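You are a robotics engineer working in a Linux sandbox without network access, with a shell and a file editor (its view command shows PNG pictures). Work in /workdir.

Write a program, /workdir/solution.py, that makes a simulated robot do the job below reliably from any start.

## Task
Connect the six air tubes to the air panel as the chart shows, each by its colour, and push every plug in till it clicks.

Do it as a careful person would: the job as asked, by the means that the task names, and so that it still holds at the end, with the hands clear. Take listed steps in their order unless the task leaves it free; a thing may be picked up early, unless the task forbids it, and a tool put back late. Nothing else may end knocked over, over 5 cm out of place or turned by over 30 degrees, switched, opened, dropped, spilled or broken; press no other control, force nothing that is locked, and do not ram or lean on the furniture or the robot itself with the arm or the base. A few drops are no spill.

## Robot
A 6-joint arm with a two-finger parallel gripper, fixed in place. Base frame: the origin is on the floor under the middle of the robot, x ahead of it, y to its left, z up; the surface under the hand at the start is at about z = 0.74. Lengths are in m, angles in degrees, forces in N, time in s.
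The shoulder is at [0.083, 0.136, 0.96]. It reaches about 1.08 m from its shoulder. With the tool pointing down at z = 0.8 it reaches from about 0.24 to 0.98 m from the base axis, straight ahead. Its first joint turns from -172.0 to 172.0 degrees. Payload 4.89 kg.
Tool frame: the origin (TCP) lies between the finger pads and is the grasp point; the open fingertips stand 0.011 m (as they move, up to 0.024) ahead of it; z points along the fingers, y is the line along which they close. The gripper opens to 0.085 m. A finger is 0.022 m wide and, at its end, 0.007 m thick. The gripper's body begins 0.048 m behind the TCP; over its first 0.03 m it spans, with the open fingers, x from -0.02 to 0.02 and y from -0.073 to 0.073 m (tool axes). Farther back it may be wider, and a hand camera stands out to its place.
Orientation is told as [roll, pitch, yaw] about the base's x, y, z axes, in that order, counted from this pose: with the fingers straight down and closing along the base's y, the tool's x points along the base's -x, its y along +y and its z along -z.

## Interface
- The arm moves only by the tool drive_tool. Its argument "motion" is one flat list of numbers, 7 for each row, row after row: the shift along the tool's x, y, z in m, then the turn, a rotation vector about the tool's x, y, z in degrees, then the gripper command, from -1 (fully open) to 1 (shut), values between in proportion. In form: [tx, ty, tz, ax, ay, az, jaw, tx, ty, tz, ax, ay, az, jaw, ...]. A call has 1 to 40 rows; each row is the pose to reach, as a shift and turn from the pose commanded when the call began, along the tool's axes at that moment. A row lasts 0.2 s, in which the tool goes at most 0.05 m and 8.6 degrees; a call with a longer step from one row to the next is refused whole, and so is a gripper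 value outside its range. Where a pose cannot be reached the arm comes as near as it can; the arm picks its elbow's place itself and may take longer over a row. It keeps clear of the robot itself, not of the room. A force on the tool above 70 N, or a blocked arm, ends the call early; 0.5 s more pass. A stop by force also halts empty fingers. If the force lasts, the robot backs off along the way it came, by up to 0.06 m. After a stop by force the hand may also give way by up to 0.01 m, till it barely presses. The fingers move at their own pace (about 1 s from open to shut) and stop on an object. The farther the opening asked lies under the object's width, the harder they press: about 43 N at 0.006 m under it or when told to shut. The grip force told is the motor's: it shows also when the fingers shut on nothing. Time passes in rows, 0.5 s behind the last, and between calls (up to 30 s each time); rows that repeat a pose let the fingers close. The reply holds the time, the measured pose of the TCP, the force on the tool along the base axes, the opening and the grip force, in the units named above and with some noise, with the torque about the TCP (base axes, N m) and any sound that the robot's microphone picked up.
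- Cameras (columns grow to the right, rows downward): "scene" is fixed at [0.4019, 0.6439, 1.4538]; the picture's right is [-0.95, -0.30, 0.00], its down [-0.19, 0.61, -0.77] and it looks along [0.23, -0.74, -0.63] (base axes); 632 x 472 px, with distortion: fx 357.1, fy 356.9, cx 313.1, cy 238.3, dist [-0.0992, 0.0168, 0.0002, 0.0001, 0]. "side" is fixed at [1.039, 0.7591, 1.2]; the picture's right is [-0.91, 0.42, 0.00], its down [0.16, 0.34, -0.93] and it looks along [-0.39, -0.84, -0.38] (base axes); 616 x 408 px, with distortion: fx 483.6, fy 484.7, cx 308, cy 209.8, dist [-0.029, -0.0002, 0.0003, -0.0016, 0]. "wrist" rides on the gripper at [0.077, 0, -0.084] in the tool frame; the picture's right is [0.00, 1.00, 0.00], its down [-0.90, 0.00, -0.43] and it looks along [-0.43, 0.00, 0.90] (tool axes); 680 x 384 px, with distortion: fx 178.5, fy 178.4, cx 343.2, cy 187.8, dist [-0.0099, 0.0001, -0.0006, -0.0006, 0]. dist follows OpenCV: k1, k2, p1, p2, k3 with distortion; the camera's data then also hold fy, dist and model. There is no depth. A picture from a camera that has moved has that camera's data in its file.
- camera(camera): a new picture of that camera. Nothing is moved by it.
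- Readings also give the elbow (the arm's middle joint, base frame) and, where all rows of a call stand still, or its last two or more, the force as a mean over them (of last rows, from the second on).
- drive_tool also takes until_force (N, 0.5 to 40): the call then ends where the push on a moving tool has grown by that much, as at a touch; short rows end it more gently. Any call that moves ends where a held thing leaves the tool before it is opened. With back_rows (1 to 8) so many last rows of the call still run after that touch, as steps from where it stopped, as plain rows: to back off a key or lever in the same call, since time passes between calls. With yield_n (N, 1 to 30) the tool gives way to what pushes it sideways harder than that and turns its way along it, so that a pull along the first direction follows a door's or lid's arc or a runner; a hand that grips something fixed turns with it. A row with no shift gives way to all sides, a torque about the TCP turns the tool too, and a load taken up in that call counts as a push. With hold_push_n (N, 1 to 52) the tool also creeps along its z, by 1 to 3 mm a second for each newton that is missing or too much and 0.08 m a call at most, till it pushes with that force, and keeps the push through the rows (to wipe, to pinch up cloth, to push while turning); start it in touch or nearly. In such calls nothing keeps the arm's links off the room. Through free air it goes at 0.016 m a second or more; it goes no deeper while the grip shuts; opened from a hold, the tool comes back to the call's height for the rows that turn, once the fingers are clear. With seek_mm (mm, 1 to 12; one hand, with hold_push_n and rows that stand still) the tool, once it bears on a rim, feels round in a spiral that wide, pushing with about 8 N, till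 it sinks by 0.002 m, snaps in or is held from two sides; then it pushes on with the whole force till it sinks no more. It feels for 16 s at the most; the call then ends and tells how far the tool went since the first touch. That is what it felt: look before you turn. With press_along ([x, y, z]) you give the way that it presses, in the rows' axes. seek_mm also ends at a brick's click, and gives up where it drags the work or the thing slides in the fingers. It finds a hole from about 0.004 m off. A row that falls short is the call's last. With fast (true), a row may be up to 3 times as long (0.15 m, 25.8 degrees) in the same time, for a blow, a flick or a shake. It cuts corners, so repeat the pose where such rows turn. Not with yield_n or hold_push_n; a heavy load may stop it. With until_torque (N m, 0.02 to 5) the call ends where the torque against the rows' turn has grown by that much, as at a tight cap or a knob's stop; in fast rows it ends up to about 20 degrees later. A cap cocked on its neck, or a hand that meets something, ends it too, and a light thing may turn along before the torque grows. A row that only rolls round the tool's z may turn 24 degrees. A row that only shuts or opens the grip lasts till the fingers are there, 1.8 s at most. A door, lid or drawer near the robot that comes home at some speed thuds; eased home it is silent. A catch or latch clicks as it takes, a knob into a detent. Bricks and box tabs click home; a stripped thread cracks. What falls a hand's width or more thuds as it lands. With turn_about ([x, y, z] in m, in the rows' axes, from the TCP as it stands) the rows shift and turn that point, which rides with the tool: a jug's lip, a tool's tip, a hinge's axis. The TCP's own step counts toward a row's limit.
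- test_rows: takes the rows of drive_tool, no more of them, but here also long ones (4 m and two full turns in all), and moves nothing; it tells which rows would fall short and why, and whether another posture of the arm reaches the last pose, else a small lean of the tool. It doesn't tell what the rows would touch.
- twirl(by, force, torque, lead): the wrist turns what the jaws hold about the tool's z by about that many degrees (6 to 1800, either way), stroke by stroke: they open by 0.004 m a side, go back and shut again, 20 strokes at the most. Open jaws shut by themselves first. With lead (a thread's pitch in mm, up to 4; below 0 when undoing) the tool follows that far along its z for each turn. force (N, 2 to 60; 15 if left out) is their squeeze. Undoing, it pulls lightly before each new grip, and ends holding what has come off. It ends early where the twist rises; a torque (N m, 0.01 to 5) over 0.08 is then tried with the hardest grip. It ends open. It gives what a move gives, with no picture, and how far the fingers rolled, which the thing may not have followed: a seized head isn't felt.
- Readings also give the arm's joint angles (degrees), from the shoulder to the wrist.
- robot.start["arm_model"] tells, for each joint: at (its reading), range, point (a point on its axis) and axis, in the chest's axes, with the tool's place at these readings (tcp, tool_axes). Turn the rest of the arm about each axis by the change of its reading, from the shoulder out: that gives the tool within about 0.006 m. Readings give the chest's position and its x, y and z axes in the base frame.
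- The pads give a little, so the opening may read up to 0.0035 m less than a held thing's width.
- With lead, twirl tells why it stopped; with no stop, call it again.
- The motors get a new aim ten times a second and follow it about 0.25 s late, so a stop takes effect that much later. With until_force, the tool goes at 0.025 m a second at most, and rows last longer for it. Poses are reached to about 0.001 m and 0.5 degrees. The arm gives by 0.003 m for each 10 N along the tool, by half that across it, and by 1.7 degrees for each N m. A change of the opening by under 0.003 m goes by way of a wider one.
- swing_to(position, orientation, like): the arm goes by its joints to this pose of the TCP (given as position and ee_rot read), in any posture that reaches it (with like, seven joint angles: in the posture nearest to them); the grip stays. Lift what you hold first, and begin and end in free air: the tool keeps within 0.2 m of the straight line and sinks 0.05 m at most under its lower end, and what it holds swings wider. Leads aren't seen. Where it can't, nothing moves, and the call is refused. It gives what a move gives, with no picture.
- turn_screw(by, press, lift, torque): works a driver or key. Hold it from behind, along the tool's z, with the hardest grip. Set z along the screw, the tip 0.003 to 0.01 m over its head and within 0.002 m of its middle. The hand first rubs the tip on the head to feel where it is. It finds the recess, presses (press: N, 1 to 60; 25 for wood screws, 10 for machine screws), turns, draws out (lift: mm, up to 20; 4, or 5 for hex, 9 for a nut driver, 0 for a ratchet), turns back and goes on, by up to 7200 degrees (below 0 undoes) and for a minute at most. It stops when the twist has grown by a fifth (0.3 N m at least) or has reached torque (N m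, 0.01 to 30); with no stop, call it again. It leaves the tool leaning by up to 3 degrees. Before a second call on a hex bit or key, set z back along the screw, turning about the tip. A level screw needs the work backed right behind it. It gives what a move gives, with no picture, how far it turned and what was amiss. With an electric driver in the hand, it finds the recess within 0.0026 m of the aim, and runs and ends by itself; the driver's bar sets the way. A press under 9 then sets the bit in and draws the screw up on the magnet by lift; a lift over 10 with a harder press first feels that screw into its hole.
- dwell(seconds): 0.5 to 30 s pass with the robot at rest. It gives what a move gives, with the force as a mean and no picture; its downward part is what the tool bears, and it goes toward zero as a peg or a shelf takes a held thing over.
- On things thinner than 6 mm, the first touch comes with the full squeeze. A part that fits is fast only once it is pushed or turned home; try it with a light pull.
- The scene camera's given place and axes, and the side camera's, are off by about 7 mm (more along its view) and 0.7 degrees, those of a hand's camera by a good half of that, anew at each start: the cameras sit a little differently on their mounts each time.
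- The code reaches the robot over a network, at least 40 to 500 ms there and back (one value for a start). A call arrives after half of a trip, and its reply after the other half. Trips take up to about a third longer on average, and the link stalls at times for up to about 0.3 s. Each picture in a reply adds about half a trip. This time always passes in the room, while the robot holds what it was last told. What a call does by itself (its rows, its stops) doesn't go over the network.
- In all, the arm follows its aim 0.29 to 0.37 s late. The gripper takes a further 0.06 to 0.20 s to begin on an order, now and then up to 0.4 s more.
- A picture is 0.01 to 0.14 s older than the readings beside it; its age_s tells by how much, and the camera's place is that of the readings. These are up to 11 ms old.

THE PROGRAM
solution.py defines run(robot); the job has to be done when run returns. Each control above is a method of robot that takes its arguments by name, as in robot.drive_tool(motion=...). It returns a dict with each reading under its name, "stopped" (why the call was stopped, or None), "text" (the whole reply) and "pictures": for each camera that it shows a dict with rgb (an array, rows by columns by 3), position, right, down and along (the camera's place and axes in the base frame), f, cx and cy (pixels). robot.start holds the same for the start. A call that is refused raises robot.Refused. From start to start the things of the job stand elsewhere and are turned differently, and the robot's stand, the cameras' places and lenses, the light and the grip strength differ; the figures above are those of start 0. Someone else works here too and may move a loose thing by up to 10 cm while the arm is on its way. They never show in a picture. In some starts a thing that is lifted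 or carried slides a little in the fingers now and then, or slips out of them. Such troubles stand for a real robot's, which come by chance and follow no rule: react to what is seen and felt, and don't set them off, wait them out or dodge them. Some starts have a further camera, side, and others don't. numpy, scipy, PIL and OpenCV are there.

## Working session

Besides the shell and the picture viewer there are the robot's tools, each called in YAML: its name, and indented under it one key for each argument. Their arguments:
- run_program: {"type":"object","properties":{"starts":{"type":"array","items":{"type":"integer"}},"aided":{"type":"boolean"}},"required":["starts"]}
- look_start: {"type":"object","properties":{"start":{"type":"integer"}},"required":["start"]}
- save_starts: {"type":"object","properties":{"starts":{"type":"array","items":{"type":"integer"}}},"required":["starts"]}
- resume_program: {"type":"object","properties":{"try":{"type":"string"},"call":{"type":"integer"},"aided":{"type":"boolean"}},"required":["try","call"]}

Start 0 reads:
time: 0.0
position: [0.5918, 0.0452, 1.0592]
ee_rot: [0.0, 0.0, 0.0]
force: [0.3, 1.4, 0.1]
wrist_torque: [-0.03, 0.03, 0.02]
grip_width: 0.0851
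gripper_force: 0.0
joint angles: [-9.7, 4.5, 0.0, 97.6, 102.2, 90.0, -9.7]
elbow: [0.0931, 0.0015, 1.3839]
chest position: [0.0001, -0.0, 0.9599]
chest axes: [[1.0, 0.0, 0.0], [0.0, 1.0, 0.0], [0.0, 0.0, 1.0]]
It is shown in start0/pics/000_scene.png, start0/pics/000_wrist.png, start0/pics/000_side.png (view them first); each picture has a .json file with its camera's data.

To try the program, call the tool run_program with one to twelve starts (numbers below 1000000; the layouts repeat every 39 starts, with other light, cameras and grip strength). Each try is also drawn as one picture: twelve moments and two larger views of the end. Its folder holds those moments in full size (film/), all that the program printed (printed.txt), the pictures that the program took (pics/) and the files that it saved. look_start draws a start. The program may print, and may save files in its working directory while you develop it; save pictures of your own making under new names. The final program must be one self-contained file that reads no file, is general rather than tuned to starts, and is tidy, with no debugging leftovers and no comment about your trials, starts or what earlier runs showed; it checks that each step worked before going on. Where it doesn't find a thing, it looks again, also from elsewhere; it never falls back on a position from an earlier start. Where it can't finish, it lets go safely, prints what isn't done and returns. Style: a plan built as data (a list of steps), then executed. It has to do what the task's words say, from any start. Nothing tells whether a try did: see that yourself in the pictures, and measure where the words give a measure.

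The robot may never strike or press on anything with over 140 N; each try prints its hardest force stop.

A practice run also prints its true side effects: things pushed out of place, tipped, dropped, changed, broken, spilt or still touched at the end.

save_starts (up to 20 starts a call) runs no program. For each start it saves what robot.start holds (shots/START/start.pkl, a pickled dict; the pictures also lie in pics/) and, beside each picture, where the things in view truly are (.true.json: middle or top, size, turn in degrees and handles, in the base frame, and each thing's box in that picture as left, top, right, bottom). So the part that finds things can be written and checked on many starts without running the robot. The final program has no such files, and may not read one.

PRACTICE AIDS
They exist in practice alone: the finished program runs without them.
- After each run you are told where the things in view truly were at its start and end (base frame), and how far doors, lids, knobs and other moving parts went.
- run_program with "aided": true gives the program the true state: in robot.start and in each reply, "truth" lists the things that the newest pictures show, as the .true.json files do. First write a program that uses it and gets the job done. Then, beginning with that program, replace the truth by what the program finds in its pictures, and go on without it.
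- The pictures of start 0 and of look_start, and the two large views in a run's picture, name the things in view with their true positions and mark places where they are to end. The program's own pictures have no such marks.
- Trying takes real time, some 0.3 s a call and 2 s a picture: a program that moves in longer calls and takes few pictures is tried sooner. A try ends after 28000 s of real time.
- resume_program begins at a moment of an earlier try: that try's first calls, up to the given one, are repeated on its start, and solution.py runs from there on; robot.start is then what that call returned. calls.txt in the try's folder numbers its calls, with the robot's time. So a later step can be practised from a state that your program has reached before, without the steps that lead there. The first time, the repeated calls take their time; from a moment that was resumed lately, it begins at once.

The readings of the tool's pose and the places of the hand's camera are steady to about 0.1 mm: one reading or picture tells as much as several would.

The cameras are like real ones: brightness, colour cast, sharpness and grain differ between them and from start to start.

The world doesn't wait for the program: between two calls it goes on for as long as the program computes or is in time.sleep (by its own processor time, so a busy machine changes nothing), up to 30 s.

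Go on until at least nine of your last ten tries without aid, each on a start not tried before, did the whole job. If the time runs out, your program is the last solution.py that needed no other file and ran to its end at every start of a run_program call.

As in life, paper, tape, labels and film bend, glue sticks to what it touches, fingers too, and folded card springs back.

```bash
cd /workdir; ls -laR . | head -50; cat start0/pics/*.json; nproc; free -g
```

```text
.:
total 16
drwxr-xr-x  4 agent agent 4096 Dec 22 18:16 .
drwxr-xr-x 22 root  root  4096 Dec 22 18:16 ..
drwxr-xr-x  2 agent agent 4096 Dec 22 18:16 pics
drwxr-xr-x  3 agent agent 4096 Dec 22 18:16 start0

./pics:
total 8
drwxr-xr-x 2 agent agent 4096 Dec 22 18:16 .
drwxr-xr-x 4 agent agent 4096 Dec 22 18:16 ..

./start0:
total 12
drwxr-xr-x 3 agent agent 4096 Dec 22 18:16 .
drwxr-xr-x 4 agent agent 4096 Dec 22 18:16 ..
drwxr-xr-x 2 agent agent 4096 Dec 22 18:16 pics

./start0/pics:
total 1116
drwxr-xr-x 2 agent agent   4096 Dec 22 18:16 .
drwxr-xr-x 3 agent agent   4096 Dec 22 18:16 ..
-rw-r--r-- 1 agent agent    277 Jan  1  1970 000_scene.json
-rw-r--r-- 1 agent agent 386412 Jan  1  1970 000_scene.png
-rw-r--r-- 1 agent agent    272 Jan  1  1970 000_side.json
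-rw-r--r-- 1 agent agent 348109 Jan  1  1970 000_side.png
-rw-r--r-- 1 agent agent    274 Jan  1  1970 000_wrist.json
-rw-r--r-- 1 agent agent 384712 Jan  1  1970 000_wrist.png
{"position": [0.4019, 0.6439, 1.4538], "right": [-0.9533, -0.3021, 0.0], "down": [-0.1918, 0.6053, -0.7726], "along": [0.2334, -0.7365, -0.6349], "f": 357.1, "cx": 313.1, "cy": 238.3, "fy": 356.9, "dist": [-0.0992, 0.0168, 0.0002, 0.0001, 0], "model": "radial", "age_s": 0.077}{"position": [1.039, 0.7591, 1.2], "right": [-0.9075, 0.4201, 0.0], "down": [0.1587, 0.3428, -0.9259], "along": [-0.389, -0.8402, -0.3778], "f": 483.6, "cx": 308.0, "cy": 209.8, "fy": 484.7, "dist": [-0.029, -0.0002, 0.0003, -0.0016, 0], "model": "radial", "age_s": 0.092}{"position": [0.5151, 0.0457, 1.1425], "right": [-0.0003, 1.0, 0.0023], "down": [0.9027, -0.0007, 0.4304], "along": [0.4304, 0.0022, -0.9027], "f": 178.5, "cx": 343.2, "cy": 187.8, "fy": 178.4, "dist": [-0.0099, 0.0001, -0.0006, -0.0006, 0], "model": "radial", "age_s": 0.1}2
               total        used        free      shared  buff/cache   available
Mem:               3           0           3           0           0           3
Swap:              0           0           0
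```

View /workdir/start0/pics/000_scene.png

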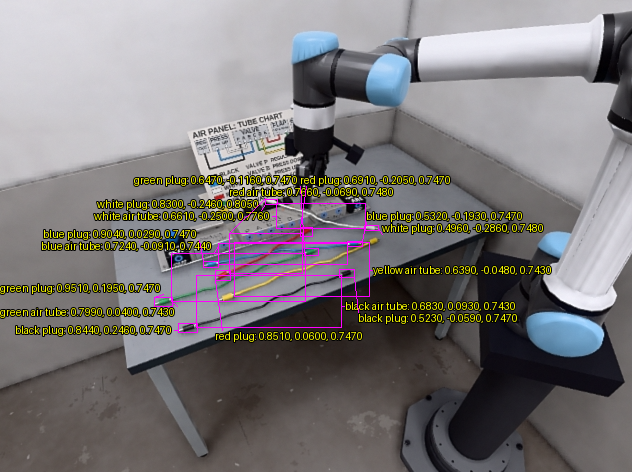

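View /workdir/start0/pics/000_wrist.png

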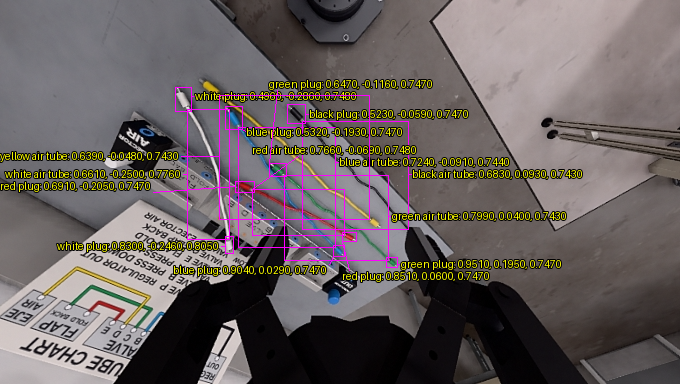

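View /workdir/start0/pics/000_side.png

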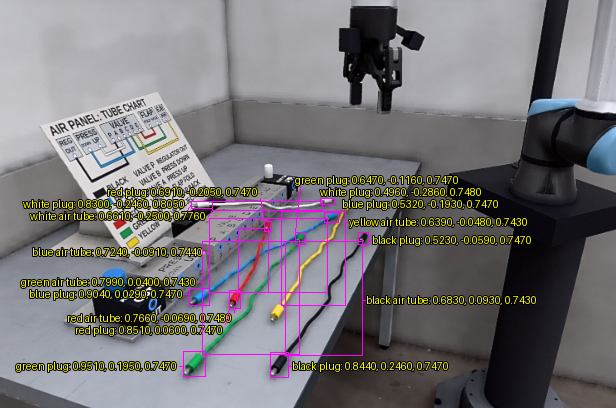

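save_starts:
  starts: [0,1,2,3,4,5,6,7,8,9,10,11,12,13,14,15,16,17,18,19]

```text
shots/0: start.pkl, pics/000_scene.true.json, pics/000_wrist.true.json, pics/000_side.true.json
shots/1: start.pkl, pics/000_scene.true.json, pics/000_wrist.true.json, pics/000_side.true.json
shots/2: start.pkl, pics/000_scene.true.json, pics/000_wrist.true.json, pics/000_side.true.json
shots/3: start.pkl, pics/000_scene.true.json, pics/000_wrist.true.json, pics/000_side.true.json
shots/4: start.pkl, pics/000_scene.true.json, pics/000_wrist.true.json, pics/000_side.true.json
shots/5: start.pkl, pics/000_scene.true.json, pics/000_wrist.true.json, pics/000_side.true.json
shots/6: start.pkl, pics/000_scene.true.json, pics/000_wrist.true.json, pics/000_side.true.json
shots/7: start.pkl, pics/000_scene.true.json, pics/000_wrist.true.json, pics/000_side.true.json
shots/8: start.pkl, pics/000_scene.true.json, pics/000_wrist.true.json, pics/000_side.true.json
shots/9: start.pkl, pics/000_scene.true.json, pics/000_wrist.true.json, pics/000_side.true.json
shots/10: start.pkl, pics/000_scene.true.json, pics/000_wrist.true.json, pics/000_side.true.json
shots/11: start.pkl, pics/000_scene.true.json, pics/000_wrist.true.json, pics/000_side.true.json
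shots/12: start.pkl, pics/000_scene.true.json, pics/000_wrist.true.json, pics/000_side.true.json
shots/13: start.pkl, pics/000_scene.true.json, pics/000_wrist.true.json, pics/000_side.true.json
shots/14: start.pkl, pics/000_scene.true.json, pics/000_wrist.true.json, pics/000_side.true.json
shots/15: start.pkl, pics/000_scene.true.json, pics/000_wrist.true.json, pics/000_side.true.json
shots/16: start.pkl, pics/000_scene.true.json, pics/000_wrist.true.json, pics/000_side.true.json
shots/17: start.pkl, pics/000_scene.true.json, pics/000_wrist.true.json, pics/000_side.true.json
shots/18: start.pkl, pics/000_scene.true.json, pics/000_wrist.true.json, pics/000_side.true.json
shots/19: start.pkl, pics/000_scene.true.json, pics/000_wrist.true.json, pics/000_side.true.json
```

```bash
cd /workdir; ls -R shots | head -40; ls pics | head; cat shots/0/pics/*scene.true.json; python3 -V; pip list 2>/dev/null
```

```text
shots:
0
1
10
11
12
13
14
15
16
17
18
19
2
3
4
5
6
7
8
9

shots/0:
pics
start.pkl

shots/0/pics:
000_scene.json
000_scene.png
000_scene.true.json
000_side.json
000_side.png
000_side.true.json
000_wrist.json
000_wrist.png
000_wrist.true.json

shots/1:
pics
start.pkl
{"time_s": 0.0, "things": [{"name": "black air tube", "centre": [0.683, 0.093, 0.743], "corners": [[0.829, 0.232, 0.747], [0.538, -0.045, 0.747], [0.538, -0.045, 0.747], [0.829, 0.232, 0.747]], "top_z": 0.747, "box": [196, 275, 341, 327]}, {"name": "black plug", "centre": [0.844, 0.246, 0.747], "size": [0.014, 0.014, 0.044], "yaw": -52.0, "tilt": 90, "foot_top_z": [0.74, 0.754], "box": [178, 323, 197, 332]}, {"name": "black plug", "centre": [0.523, -0.059, 0.747], "size": [0.014, 0.014, 0.044], "yaw": 135.0, "tilt": 90, "foot_top_z": [0.74, 0.754], "box": [339, 269, 354, 277]}, {"name": "blue air tube", "centre":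 [0.724, -0.091, 0.744], "corners": [[0.55, -0.185, 0.747], [0.55, -0.185, 0.747], [0.888, 0.017, 0.747], [0.888, 0.017, 0.747]], "top_z": 0.747, "box": [218, 243, 347, 264]}, {"name": "blue plug", "centre": [0.904, 0.029, 0.747], "size": [0.014, 0.014, 0.044], "yaw": -53.0, "tilt": 90, "foot_top_z": [0.74, 0.754], "box": [203, 261, 218, 267]}, {"name": "blue plug", "centre": [0.532, -0.193, 0.747], "size": [0.014, 0.014, 0.044], "yaw": 121.0, "tilt": 90, "foot_top_z": [0.74, 0.754], "box": [347, 241, 362, 246]}, {"name": "white air tube", "centre": [0.661, -0.25, 0.776], "corners": [[0.515, -0.28, 0.75], [0.515, -0.28, 0.75], [0.81, -0.245, 0.804], [0.81, -0.245, 0.804]], "top_z": 0.804, "box": [276, 203, 365, 228]}, {"name": "white plug", "centre": [0.83, -0.246, 0.805], "size": [0.014, 0.014, 0.044], "yaw": 87.0, "tilt": 95, "foot_top_z": [0.795, 0.816], "box": [265, 199, 277, 204]}, {"name": "white plug", "centre": [0.496, -0.286, 0.748], "size": [0.014, 0.014, 0.044], "yaw": -76.0, "tilt": 84, "foot_top_z": [0.737, 0.759], "box": [364, 225, 378, 230]}, {"name": "red air tube", "centre": [0.766, -0.069, 0.748], "corners": [[0.84, 0.044, 0.747], [0.701, -0.188, 0.747], [0.701, -0.188, 0.747], [0.84, 0.044, 0.747]], "top_z": 0.756, "box": [229, 233, 302, 273]}, {"name": "red plug", "centre": [0.851, 0.06, 0.747], "size": [0.014, 0.014, 0.044], "yaw": 147.0, "tilt": 89, "foot_top_z": [0.738, 0.755], "box": [215, 270, 230, 280]}, {"name": "red plug", "centre": [0.691, -0.205, 0.747], "size": [0.014, 0.014, 0.044], "yaw": -29.0, "tilt": 90, "foot_top_z": [0.739, 0.755], "box": [300, 227, 312, 236]}, {"name": "green air tube", "centre": [0.799, 0.04, 0.743], "corners": [[0.937, 0.181, 0.747], [0.661, -0.102, 0.747], [0.661, -0.102, 0.747], [0.937, 0.181, 0.747]], "top_z":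 0.747, "box": [171, 253, 305, 301]}, {"name": "green plug", "centre": [0.951, 0.195, 0.747], "size": [0.014, 0.014, 0.044], "yaw": -46.0, "tilt": 90, "foot_top_z": [0.74, 0.754], "box": [154, 297, 172, 306]}, {"name": "green plug", "centre": [0.647, -0.116, 0.747], "size": [0.014, 0.014, 0.044], "yaw": -48.0, "tilt": 90, "foot_top_z": [0.74, 0.754], "box": [304, 248, 318, 255]}, {"name": "yellow air tube", "centre": [0.639, -0.048, 0.743], "corners": [[0.787, 0.113, 0.747], [0.49, -0.209, 0.747], [0.49, -0.209, 0.747], [0.787, 0.113, 0.747]], "top_z": 0.747, "box": [234, 242, 369, 296]}]}Python 3.13.15
```

save_starts:
  starts: [20,21,22,23,24,25,26,27,28,29,30,31,32,33,34,35,36,37,38]

```text
shots/20: start.pkl, pics/000_scene.true.json, pics/000_wrist.true.json, pics/000_side.true.json
shots/21: start.pkl, pics/000_scene.true.json, pics/000_wrist.true.json, pics/000_side.true.json
shots/22: start.pkl, pics/000_scene.true.json, pics/000_wrist.true.json, pics/000_side.true.json
shots/23: start.pkl, pics/000_scene.true.json, pics/000_wrist.true.json, pics/000_side.true.json
shots/24: start.pkl, pics/000_scene.true.json, pics/000_wrist.true.json, pics/000_side.true.json
shots/25: start.pkl, pics/000_scene.true.json, pics/000_wrist.true.json, pics/000_side.true.json
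shots/26: start.pkl, pics/000_scene.true.json, pics/000_wrist.true.json, pics/000_side.true.json
shots/27: start.pkl, pics/000_scene.true.json, pics/000_wrist.true.json, pics/000_side.true.json
shots/28: start.pkl, pics/000_scene.true.json, pics/000_wrist.true.json, pics/000_side.true.json
shots/29: start.pkl, pics/000_scene.true.json, pics/000_wrist.true.json, pics/000_side.true.json
shots/30: start.pkl, pics/000_scene.true.json, pics/000_wrist.true.json, pics/000_side.true.json
shots/31: start.pkl, pics/000_scene.true.json, pics/000_wrist.true.json, pics/000_side.true.json
shots/32: start.pkl, pics/000_scene.true.json, pics/000_wrist.true.json, pics/000_side.true.json
shots/33: start.pkl, pics/000_scene.true.json, pics/000_wrist.true.json, pics/000_side.true.json
shots/34: start.pkl, pics/000_scene.true.json, pics/000_wrist.true.json, pics/000_side.true.json
shots/35: start.pkl, pics/000_scene.true.json, pics/000_wrist.true.json, pics/000_side.true.json
shots/36: start.pkl, pics/000_scene.true.json, pics/000_wrist.true.json, pics/000_side.true.json
shots/37: start.pkl, pics/000_scene.true.json, pics/000_wrist.true.json, pics/000_side.true.json
shots/38: start.pkl, pics/000_scene.true.json, pics/000_wrist.true.json, pics/000_side.true.json
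```

```bash
cd /workdir; python3 -c "
import pickle,json
d=pickle.load(open('shots/0/start.pkl','rb'))
for k,v in d.items():
    if k=='pictures':
        for c,p in v.items():
            print(c,{a:(b if a!='rgb' else b.shape) for a,b in p.items()})
    else: print(k,v)
import glob
for s in range(20):
  names=set()
  for f in glob.glob(f'shots/{s}/pics/*.true.json'):
    for t in json.load(open(f))['things']: names.add(t['name'])
  print(s,sorted(names))
"
python3 -c "
import cv2,scipy,numpy,PIL;print(cv2.__version__,scipy.__version__,numpy.__version__,PIL.__version__)
import pkgutil; print([m.name for m in pkgutil.iter_modules() if 'site-packages' in str(m.module_finder)])"; which gcc g++ cc; fc-list | head
```

```text
stopped None
text time: 0.0
position: [0.5918, 0.0452, 1.0592]
ee_rot: [0.0, 0.0, 0.0]
force: [0.3, 1.4, 0.1]
wrist_torque: [-0.03, 0.03, 0.02]
grip_width: 0.0851
gripper_force: 0.0
joint angles: [-9.7, 4.5, 0.0, 97.6, 102.2, 90.0, -9.7]
elbow: [0.0931, 0.0015, 1.3839]
chest position: [0.0001, -0.0, 0.9599]
chest axes: [[1.0, 0.0, 0.0], [0.0, 1.0, 0.0], [0.0, 0.0, 1.0]]
time 0.0
position [0.5918, 0.0452, 1.0592]
ee_rot [0.0, 0.0, 0.0]
force [0.3, 1.4, 0.1]
wrist_torque [-0.03, 0.03, 0.02]
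grip_width 0.0851
gripper_force 0.0
joint angles [-9.7, 4.5, 0.0, 97.6, 102.2, 90.0, -9.7]
elbow [0.0931, 0.0015, 1.3839]
chest position [0.0001, -0.0, 0.9599]
chest axes [[1.0, 0.0, 0.0], [0.0, 1.0, 0.0], [0.0, 0.0, 1.0]]
scene {'position': array([0.4019, 0.6439, 1.4538]), 'right': array([-0.9533, -0.3021,  0.    ]), 'down': array([-0.1918,  0.6053, -0.7726]), 'along': array([ 0.2334, -0.7365, -0.6349]), 'f': 357.1, 'cx': 313.1, 'cy': 238.3, 'fy': 356.9, 'dist': array([-0.0992,  0.0168,  0.0002,  0.0001,  0.    ]), 'model': 'radial', 'age_s': 0.077, 'rgb': (472, 632, 3)}
wrist {'position': array([0.5151, 0.0457, 1.1425]), 'right': array([-3.0e-04,  1.0e+00,  2.3e-03]), 'down': array([ 9.027e-01, -7.000e-04,  4.304e-01]), 'along': array([ 0.4304,  0.0022, -0.9027]), 'f': 178.5, 'cx': 343.2, 'cy': 187.8, 'fy': 178.4, 'dist': array([-0.0099,  0.0001, -0.0006, -0.0006,  0.    ]), 'model': 'radial', 'age_s': 0.1, 'rgb': (384, 680, 3)}
side {'position': array([1.039 , 0.7591, 1.2   ]), 'right': array([-0.9075,  0.4201,  0.    ]), 'down': array([ 0.1587,  0.3428, -0.9259]), 'along': array([-0.389 , -0.8402, -0.3778]), 'f': 483.6, 'cx': 308.0, 'cy': 209.8, 'fy': 484.7, 'dist': array([-0.029 , -0.0002,  0.0003, -0.0016,  0.    ]), 'model': 'radial', 'age_s': 0.092, 'rgb': (408, 616, 3)}
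arm_model {'at': [-9.71, 4.51, 0.0, 97.65, 102.16, 90.0, -9.71], 'range': [[-170.0, 170.0], [-95.0, 112.0], [0.0, 0.0], [2.0, 164.0], [-66.0, 273.0], [-170.0, 170.0], [-175.0, 175.0]], 'point': [[0.06, 0.0, 0.0], [0.0833, 0.136, 0.0], [0.0833, 0.136, 0.0], [0.0941, 0.0013, 0.4237], [0.4719, -0.0634, 0.3411], [0.4933, 0.0618, 0.3411], [0.5918, 0.045, 0.2411]], 'axis': [[0.0, 0.0, 1.0], [0.1686, 0.9857, 0.0], [0.0, 0.0, 0.0], [0.1686, 0.9857, 0.0], [-0.1686, -0.9857, 0.0], [-0.9857, 0.1686, 0.0], [0.0, 0.0, -1.0]], 'slides': [False, False, False, False, False, False, False], 'tcp': [0.5919, 0.045, 0.0991], 'tool_axes': [[-1.0, 0.0, 0.0], [0.0, 1.0, 0.0], [0.0, 0.0, -1.0]]}
0 ['black air tube', 'black plug', 'blue air tube', 'blue plug', 'green air tube', 'green plug', 'red air tube', 'red plug', 'white air tube', 'white plug', 'yellow air tube']
1 ['black air tube', 'black plug', 'blue air tube', 'blue plug', 'green air tube', 'green plug', 'red air tube', 'red plug', 'white air tube', 'white plug', 'yellow air tube']
2 ['black air tube', 'black plug', 'blue air tube', 'blue plug', 'green air tube', 'green plug', 'red air tube', 'red plug', 'white air tube', 'white plug', 'yellow air tube']
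3 ['black air tube', 'black plug', 'blue air tube', 'blue plug', 'green air tube', 'green plug', 'red air tube', 'red plug', 'white air tube', 'white plug', 'yellow air tube']
4 ['black air tube', 'black plug', 'blue air tube', 'blue plug', 'green air tube', 'green plug', 'red air tube', 'red plug', 'white air tube', 'white plug', 'yellow air tube']
5 ['black air tube', 'black plug', 'blue air tube', 'blue plug', 'green air tube', 'green plug', 'red air tube', 'red plug', 'white air tube', 'white plug', 'yellow air tube']
6 ['black air tube', 'black plug', 'blue air tube', 'blue plug', 'green air tube', 'green plug', 'red air tube', 'red plug', 'white air tube', 'white plug', 'yellow air tube']
7 ['black air tube', 'black plug', 'blue air tube', 'blue plug', 'green air tube', 'green plug', 'red air tube', 'red plug', 'white air tube', 'white plug', 'yellow air tube']
8 ['black air tube', 'black plug', 'blue air tube', 'blue plug', 'green air tube', 'green plug', 'red air tube', 'red plug', 'white air tube', 'white plug', 'yellow air tube']
9 ['black air tube', 'black plug', 'blue air tube', 'blue plug', 'green air tube', 'green plug', 'red air tube', 'red plug', 'white air tube', 'white plug', 'yellow air tube']
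10 ['black air tube', 'black plug', 'blue air tube', 'blue plug', 'green air tube', 'green plug', 'red air tube', 'red plug', 'white air tube', 'white plug', 'yellow air tube']
11 ['black air tube', 'black plug', 'blue air tube', 'blue plug', 'green air tube', 'green plug', 'red air tube', 'red plug', 'white air tube', 'white plug', 'yellow air tube']
12 ['black air tube', 'black plug', 'blue air tube', 'blue plug', 'green air tube', 'green plug', 'red air tube', 'red plug', 'white air tube', 'white plug', 'yellow air tube']
13 ['black air tube', 'black plug', 'blue air tube', 'blue plug', 'green air tube', 'green plug', 'red air tube', 'red plug', 'white air tube', 'white plug', 'yellow air tube']
14 ['black air tube', 'black plug', 'blue air tube', 'blue plug', 'green air tube', 'green plug', 'red air tube', 'red plug', 'white air tube', 'white plug', 'yellow air tube']
15 ['black air tube', 'black plug', 'blue air tube', 'blue plug', 'green air tube', 'green plug', 'red air tube', 'red plug', 'white air tube', 'white plug', 'yellow air tube']
16 ['black air tube', 'black plug', 'blue air tube', 'blue plug', 'green air tube', 'green plug', 'red air tube', 'red plug', 'white air tube', 'white plug', 'yellow air tube']
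17 ['black air tube', 'black plug', 'blue air tube', 'blue plug', 'green air tube', 'green plug', 'red air tube', 'red plug', 'white air tube', 'white plug', 'yellow air tube']
18 ['black air tube', 'black plug', 'blue air tube', 'blue plug', 'green air tube', 'green plug', 'red air tube', 'red plug', 'white air tube', 'white plug', 'yellow air tube']
19 ['black air tube', 'black plug', 'blue air tube', 'blue plug', 'green air tube', 'green plug', 'red air tube', 'red plug', 'white air tube', 'white plug', 'yellow air tube']
4.12.0 1.16.1 2.3.5 12.3.0
['OpenGL', 'PIL', 'absl', 'etils', 'fsspec', 'glfw', 'importlib_resources', 'mujoco', 'numpy', 'scipy', 'typing_extensions', 'zipp']which: no gcc in (/usr/local/sbin:/usr/local/bin:/usr/sbin:/usr/bin:/sbin:/bin)
which: no g++ in (/usr/local/sbin:/usr/local/bin:/usr/sbin:/usr/bin:/sbin:/bin)
which: no cc in (/usr/local/sbin:/usr/local/bin:/usr/sbin:/usr/bin:/sbin:/bin)
bash: fc-list: command not found
```

```bash
cd /workdir; mkdir -p view; cat > mont.py <<'E'
import cv2,sys,numpy as np
def mont(files,out,cols=3,scale=1.0,labels=None):
    ims=[cv2.imread(f) if isinstance(f,str) else f for f in files]
    h=max(i.shape[0] for i in ims);w=max(i.shape[1] for i in ims)
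    rows=(len(ims)+cols-1)//cols
    M=np.zeros((rows*h,cols*w,3),np.uint8)
    for k,i in enumerate(ims):
        i=i.copy()
        if labels: cv2.putText(i,str(labels[k]),(3,16),0,0.55,(255,0,255),2)
        M[k//cols*h:k//cols*h+i.shape[0],k%cols*w:k%cols*w+i.shape[1]]=i
    if scale!=1: M=cv2.resize(M,None,fx=scale,fy=scale,interpolation=cv2.INTER_AREA if scale<1 else cv2.INTER_CUBIC)
    cv2.imwrite(out,M)
E
python3 -c "
from mont import *
im=cv2.imread('shots/0/pics/000_side.png')[80:390,20:400]
cv2.imwrite('view/a.png',cv2.resize(im,None,fx=3.5,fy=3.5,interpolation=cv2.INTER_CUBIC))
mont([f'shots/{s}/pics/000_side.png' for s in range(1,10)],'view/b.png',labels=range(1,10))
mont([f'shots/{s}/pics/000_wrist.png' for s in range(0,9)],'view/c.png',labels=range(0,10))
"
```

```text
(no output)
```

View /workdir/view/a.png

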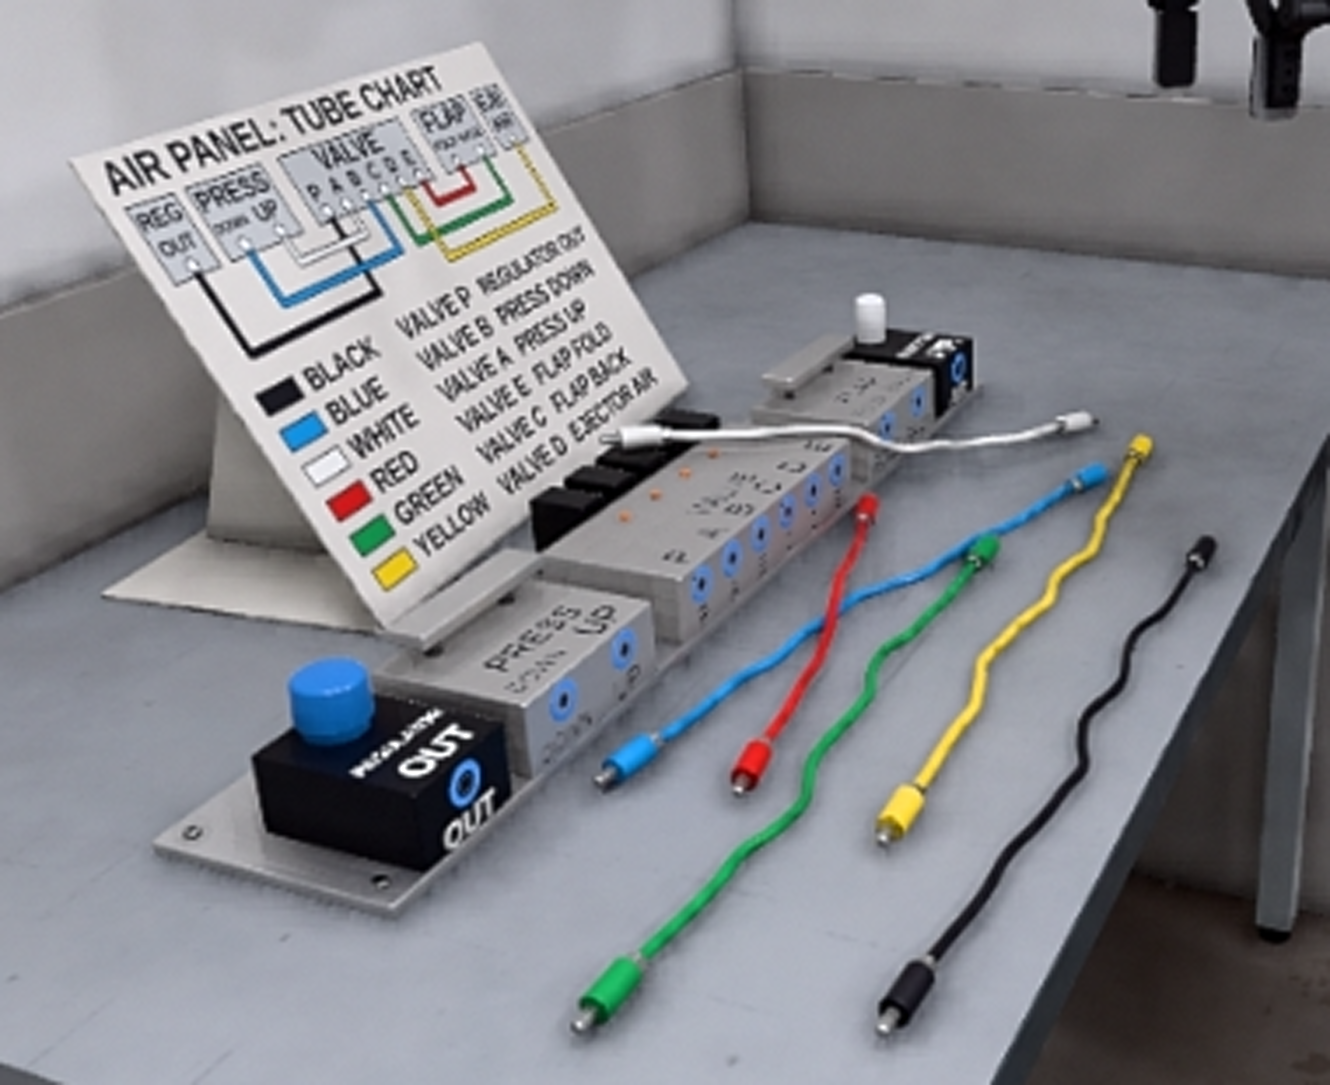

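View /workdir/view/b.png

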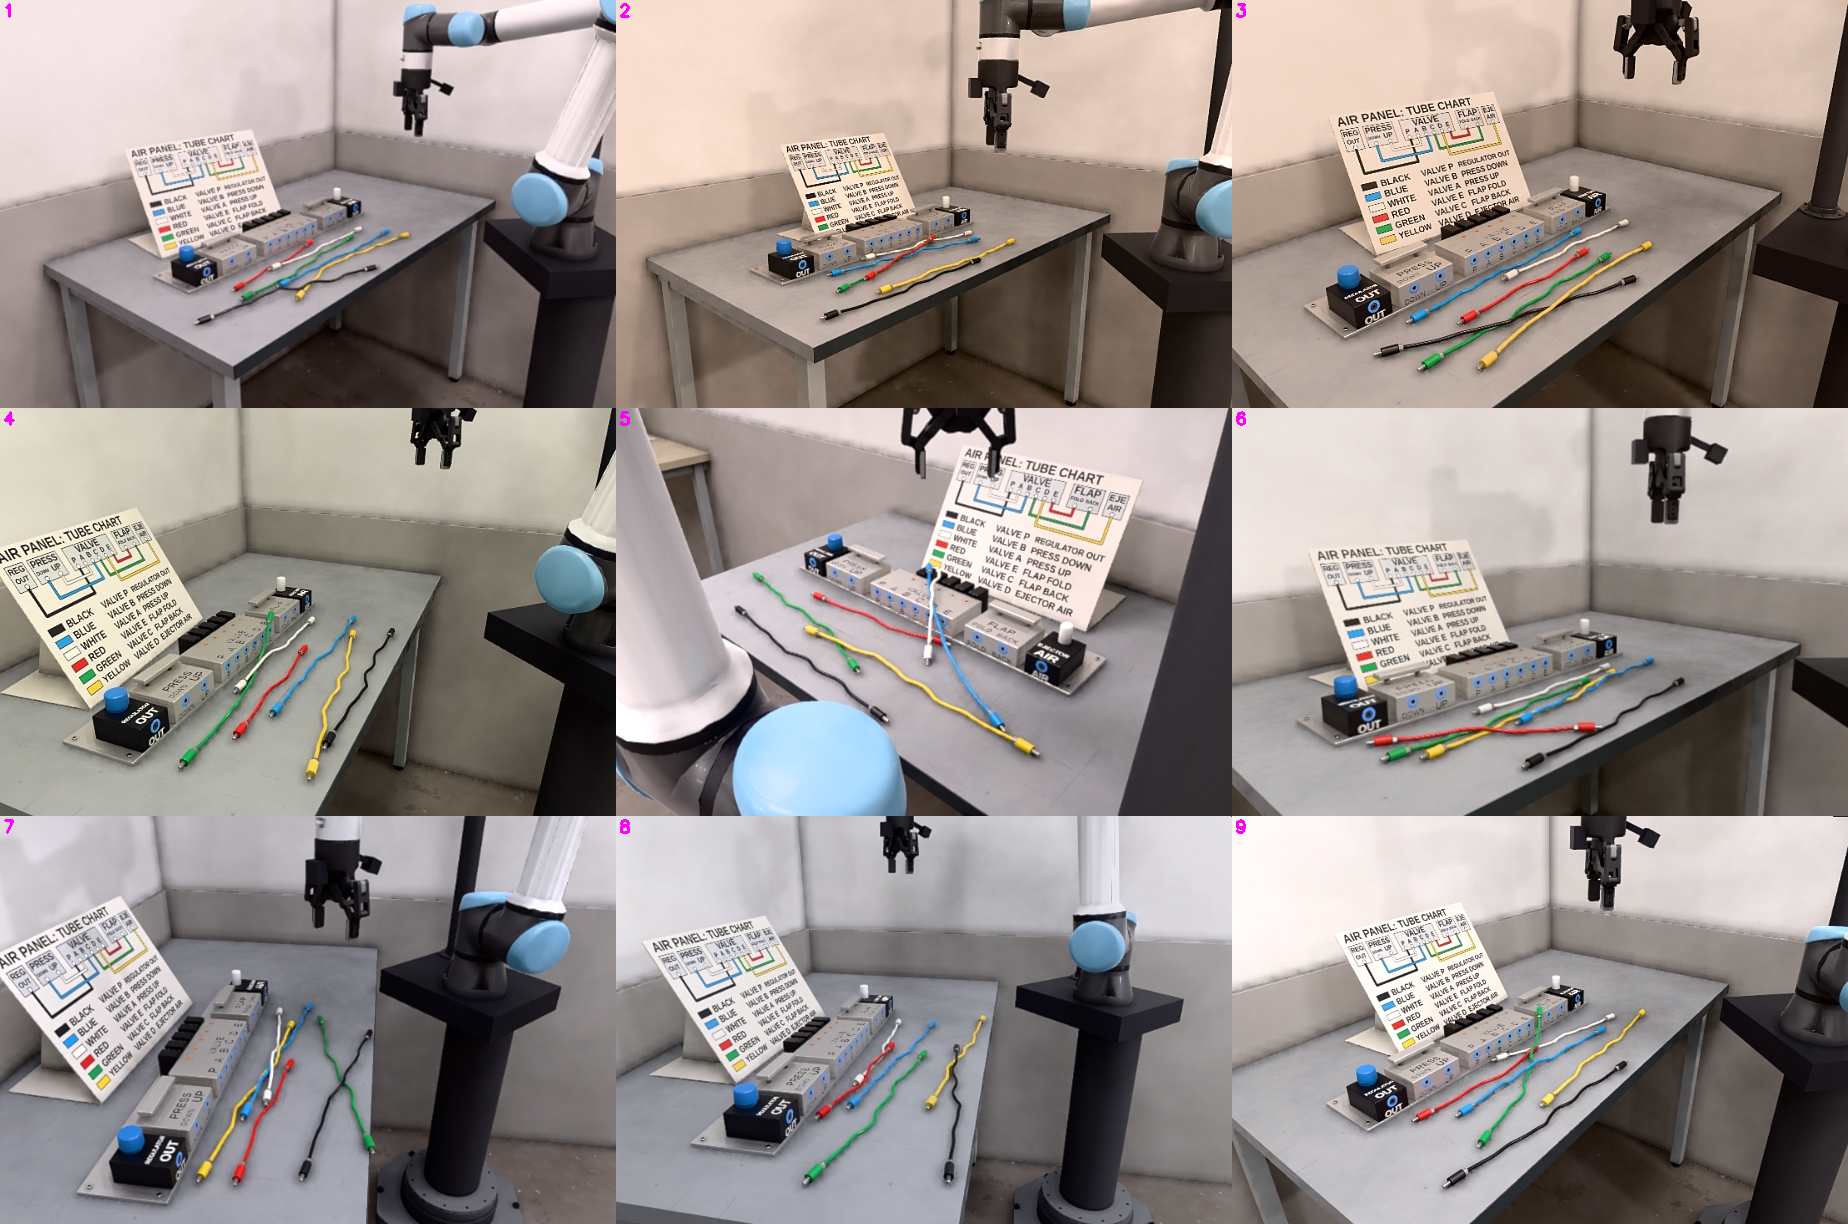

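View /workdir/view/c.png

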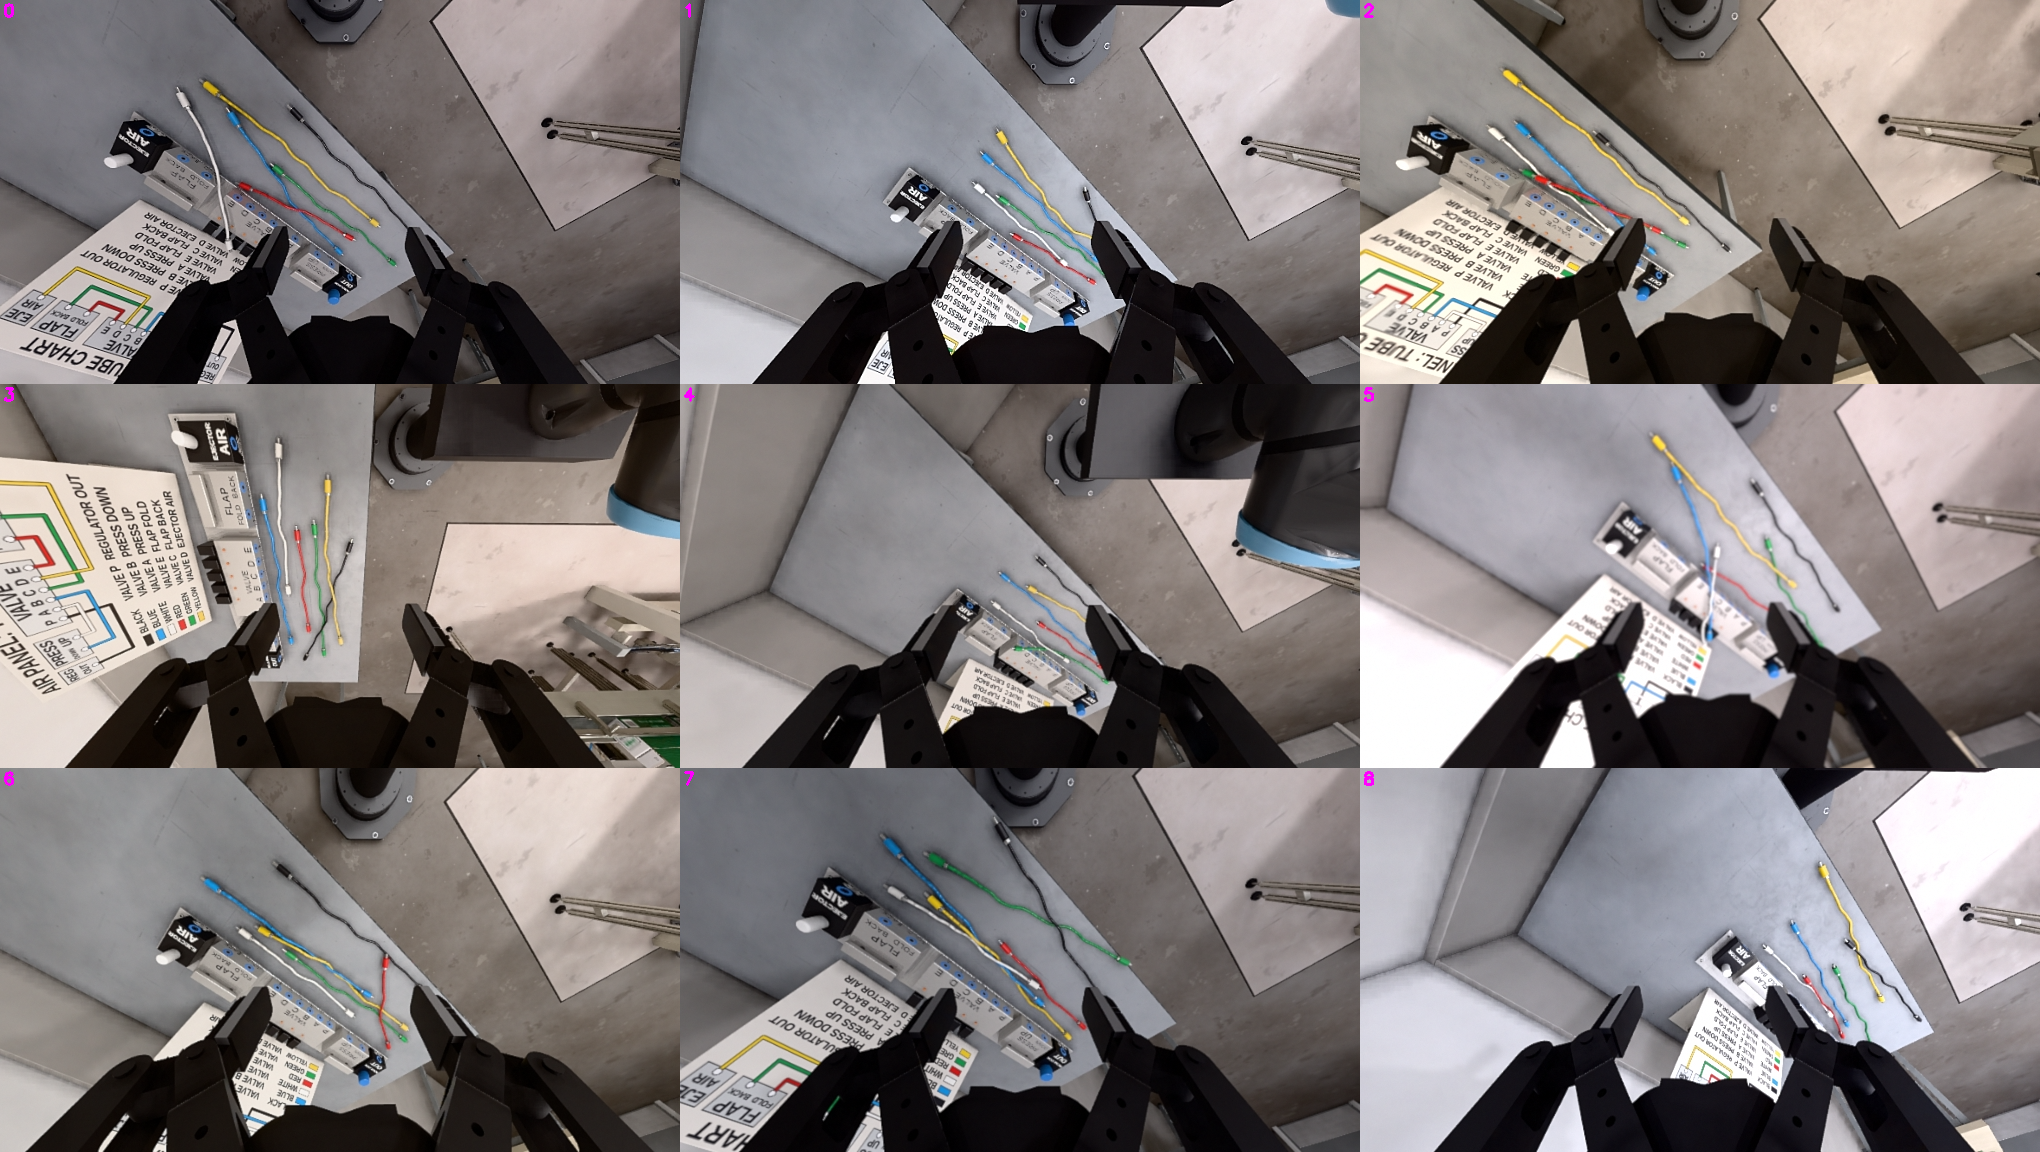

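```bash
cd /workdir; python3 -c "
from mont import *
import os
for k,r in enumerate([range(10,19),range(19,28),range(28,39)]):
  mont([f'shots/{s}/pics/000_side.png' for s in r],f'view/b{k}.png',labels=r)
mont([f'shots/{s}/pics/000_scene.png' for s in range(0,9)],'view/c.png',labels=range(0,10))
"
```

```text
(no output)
```

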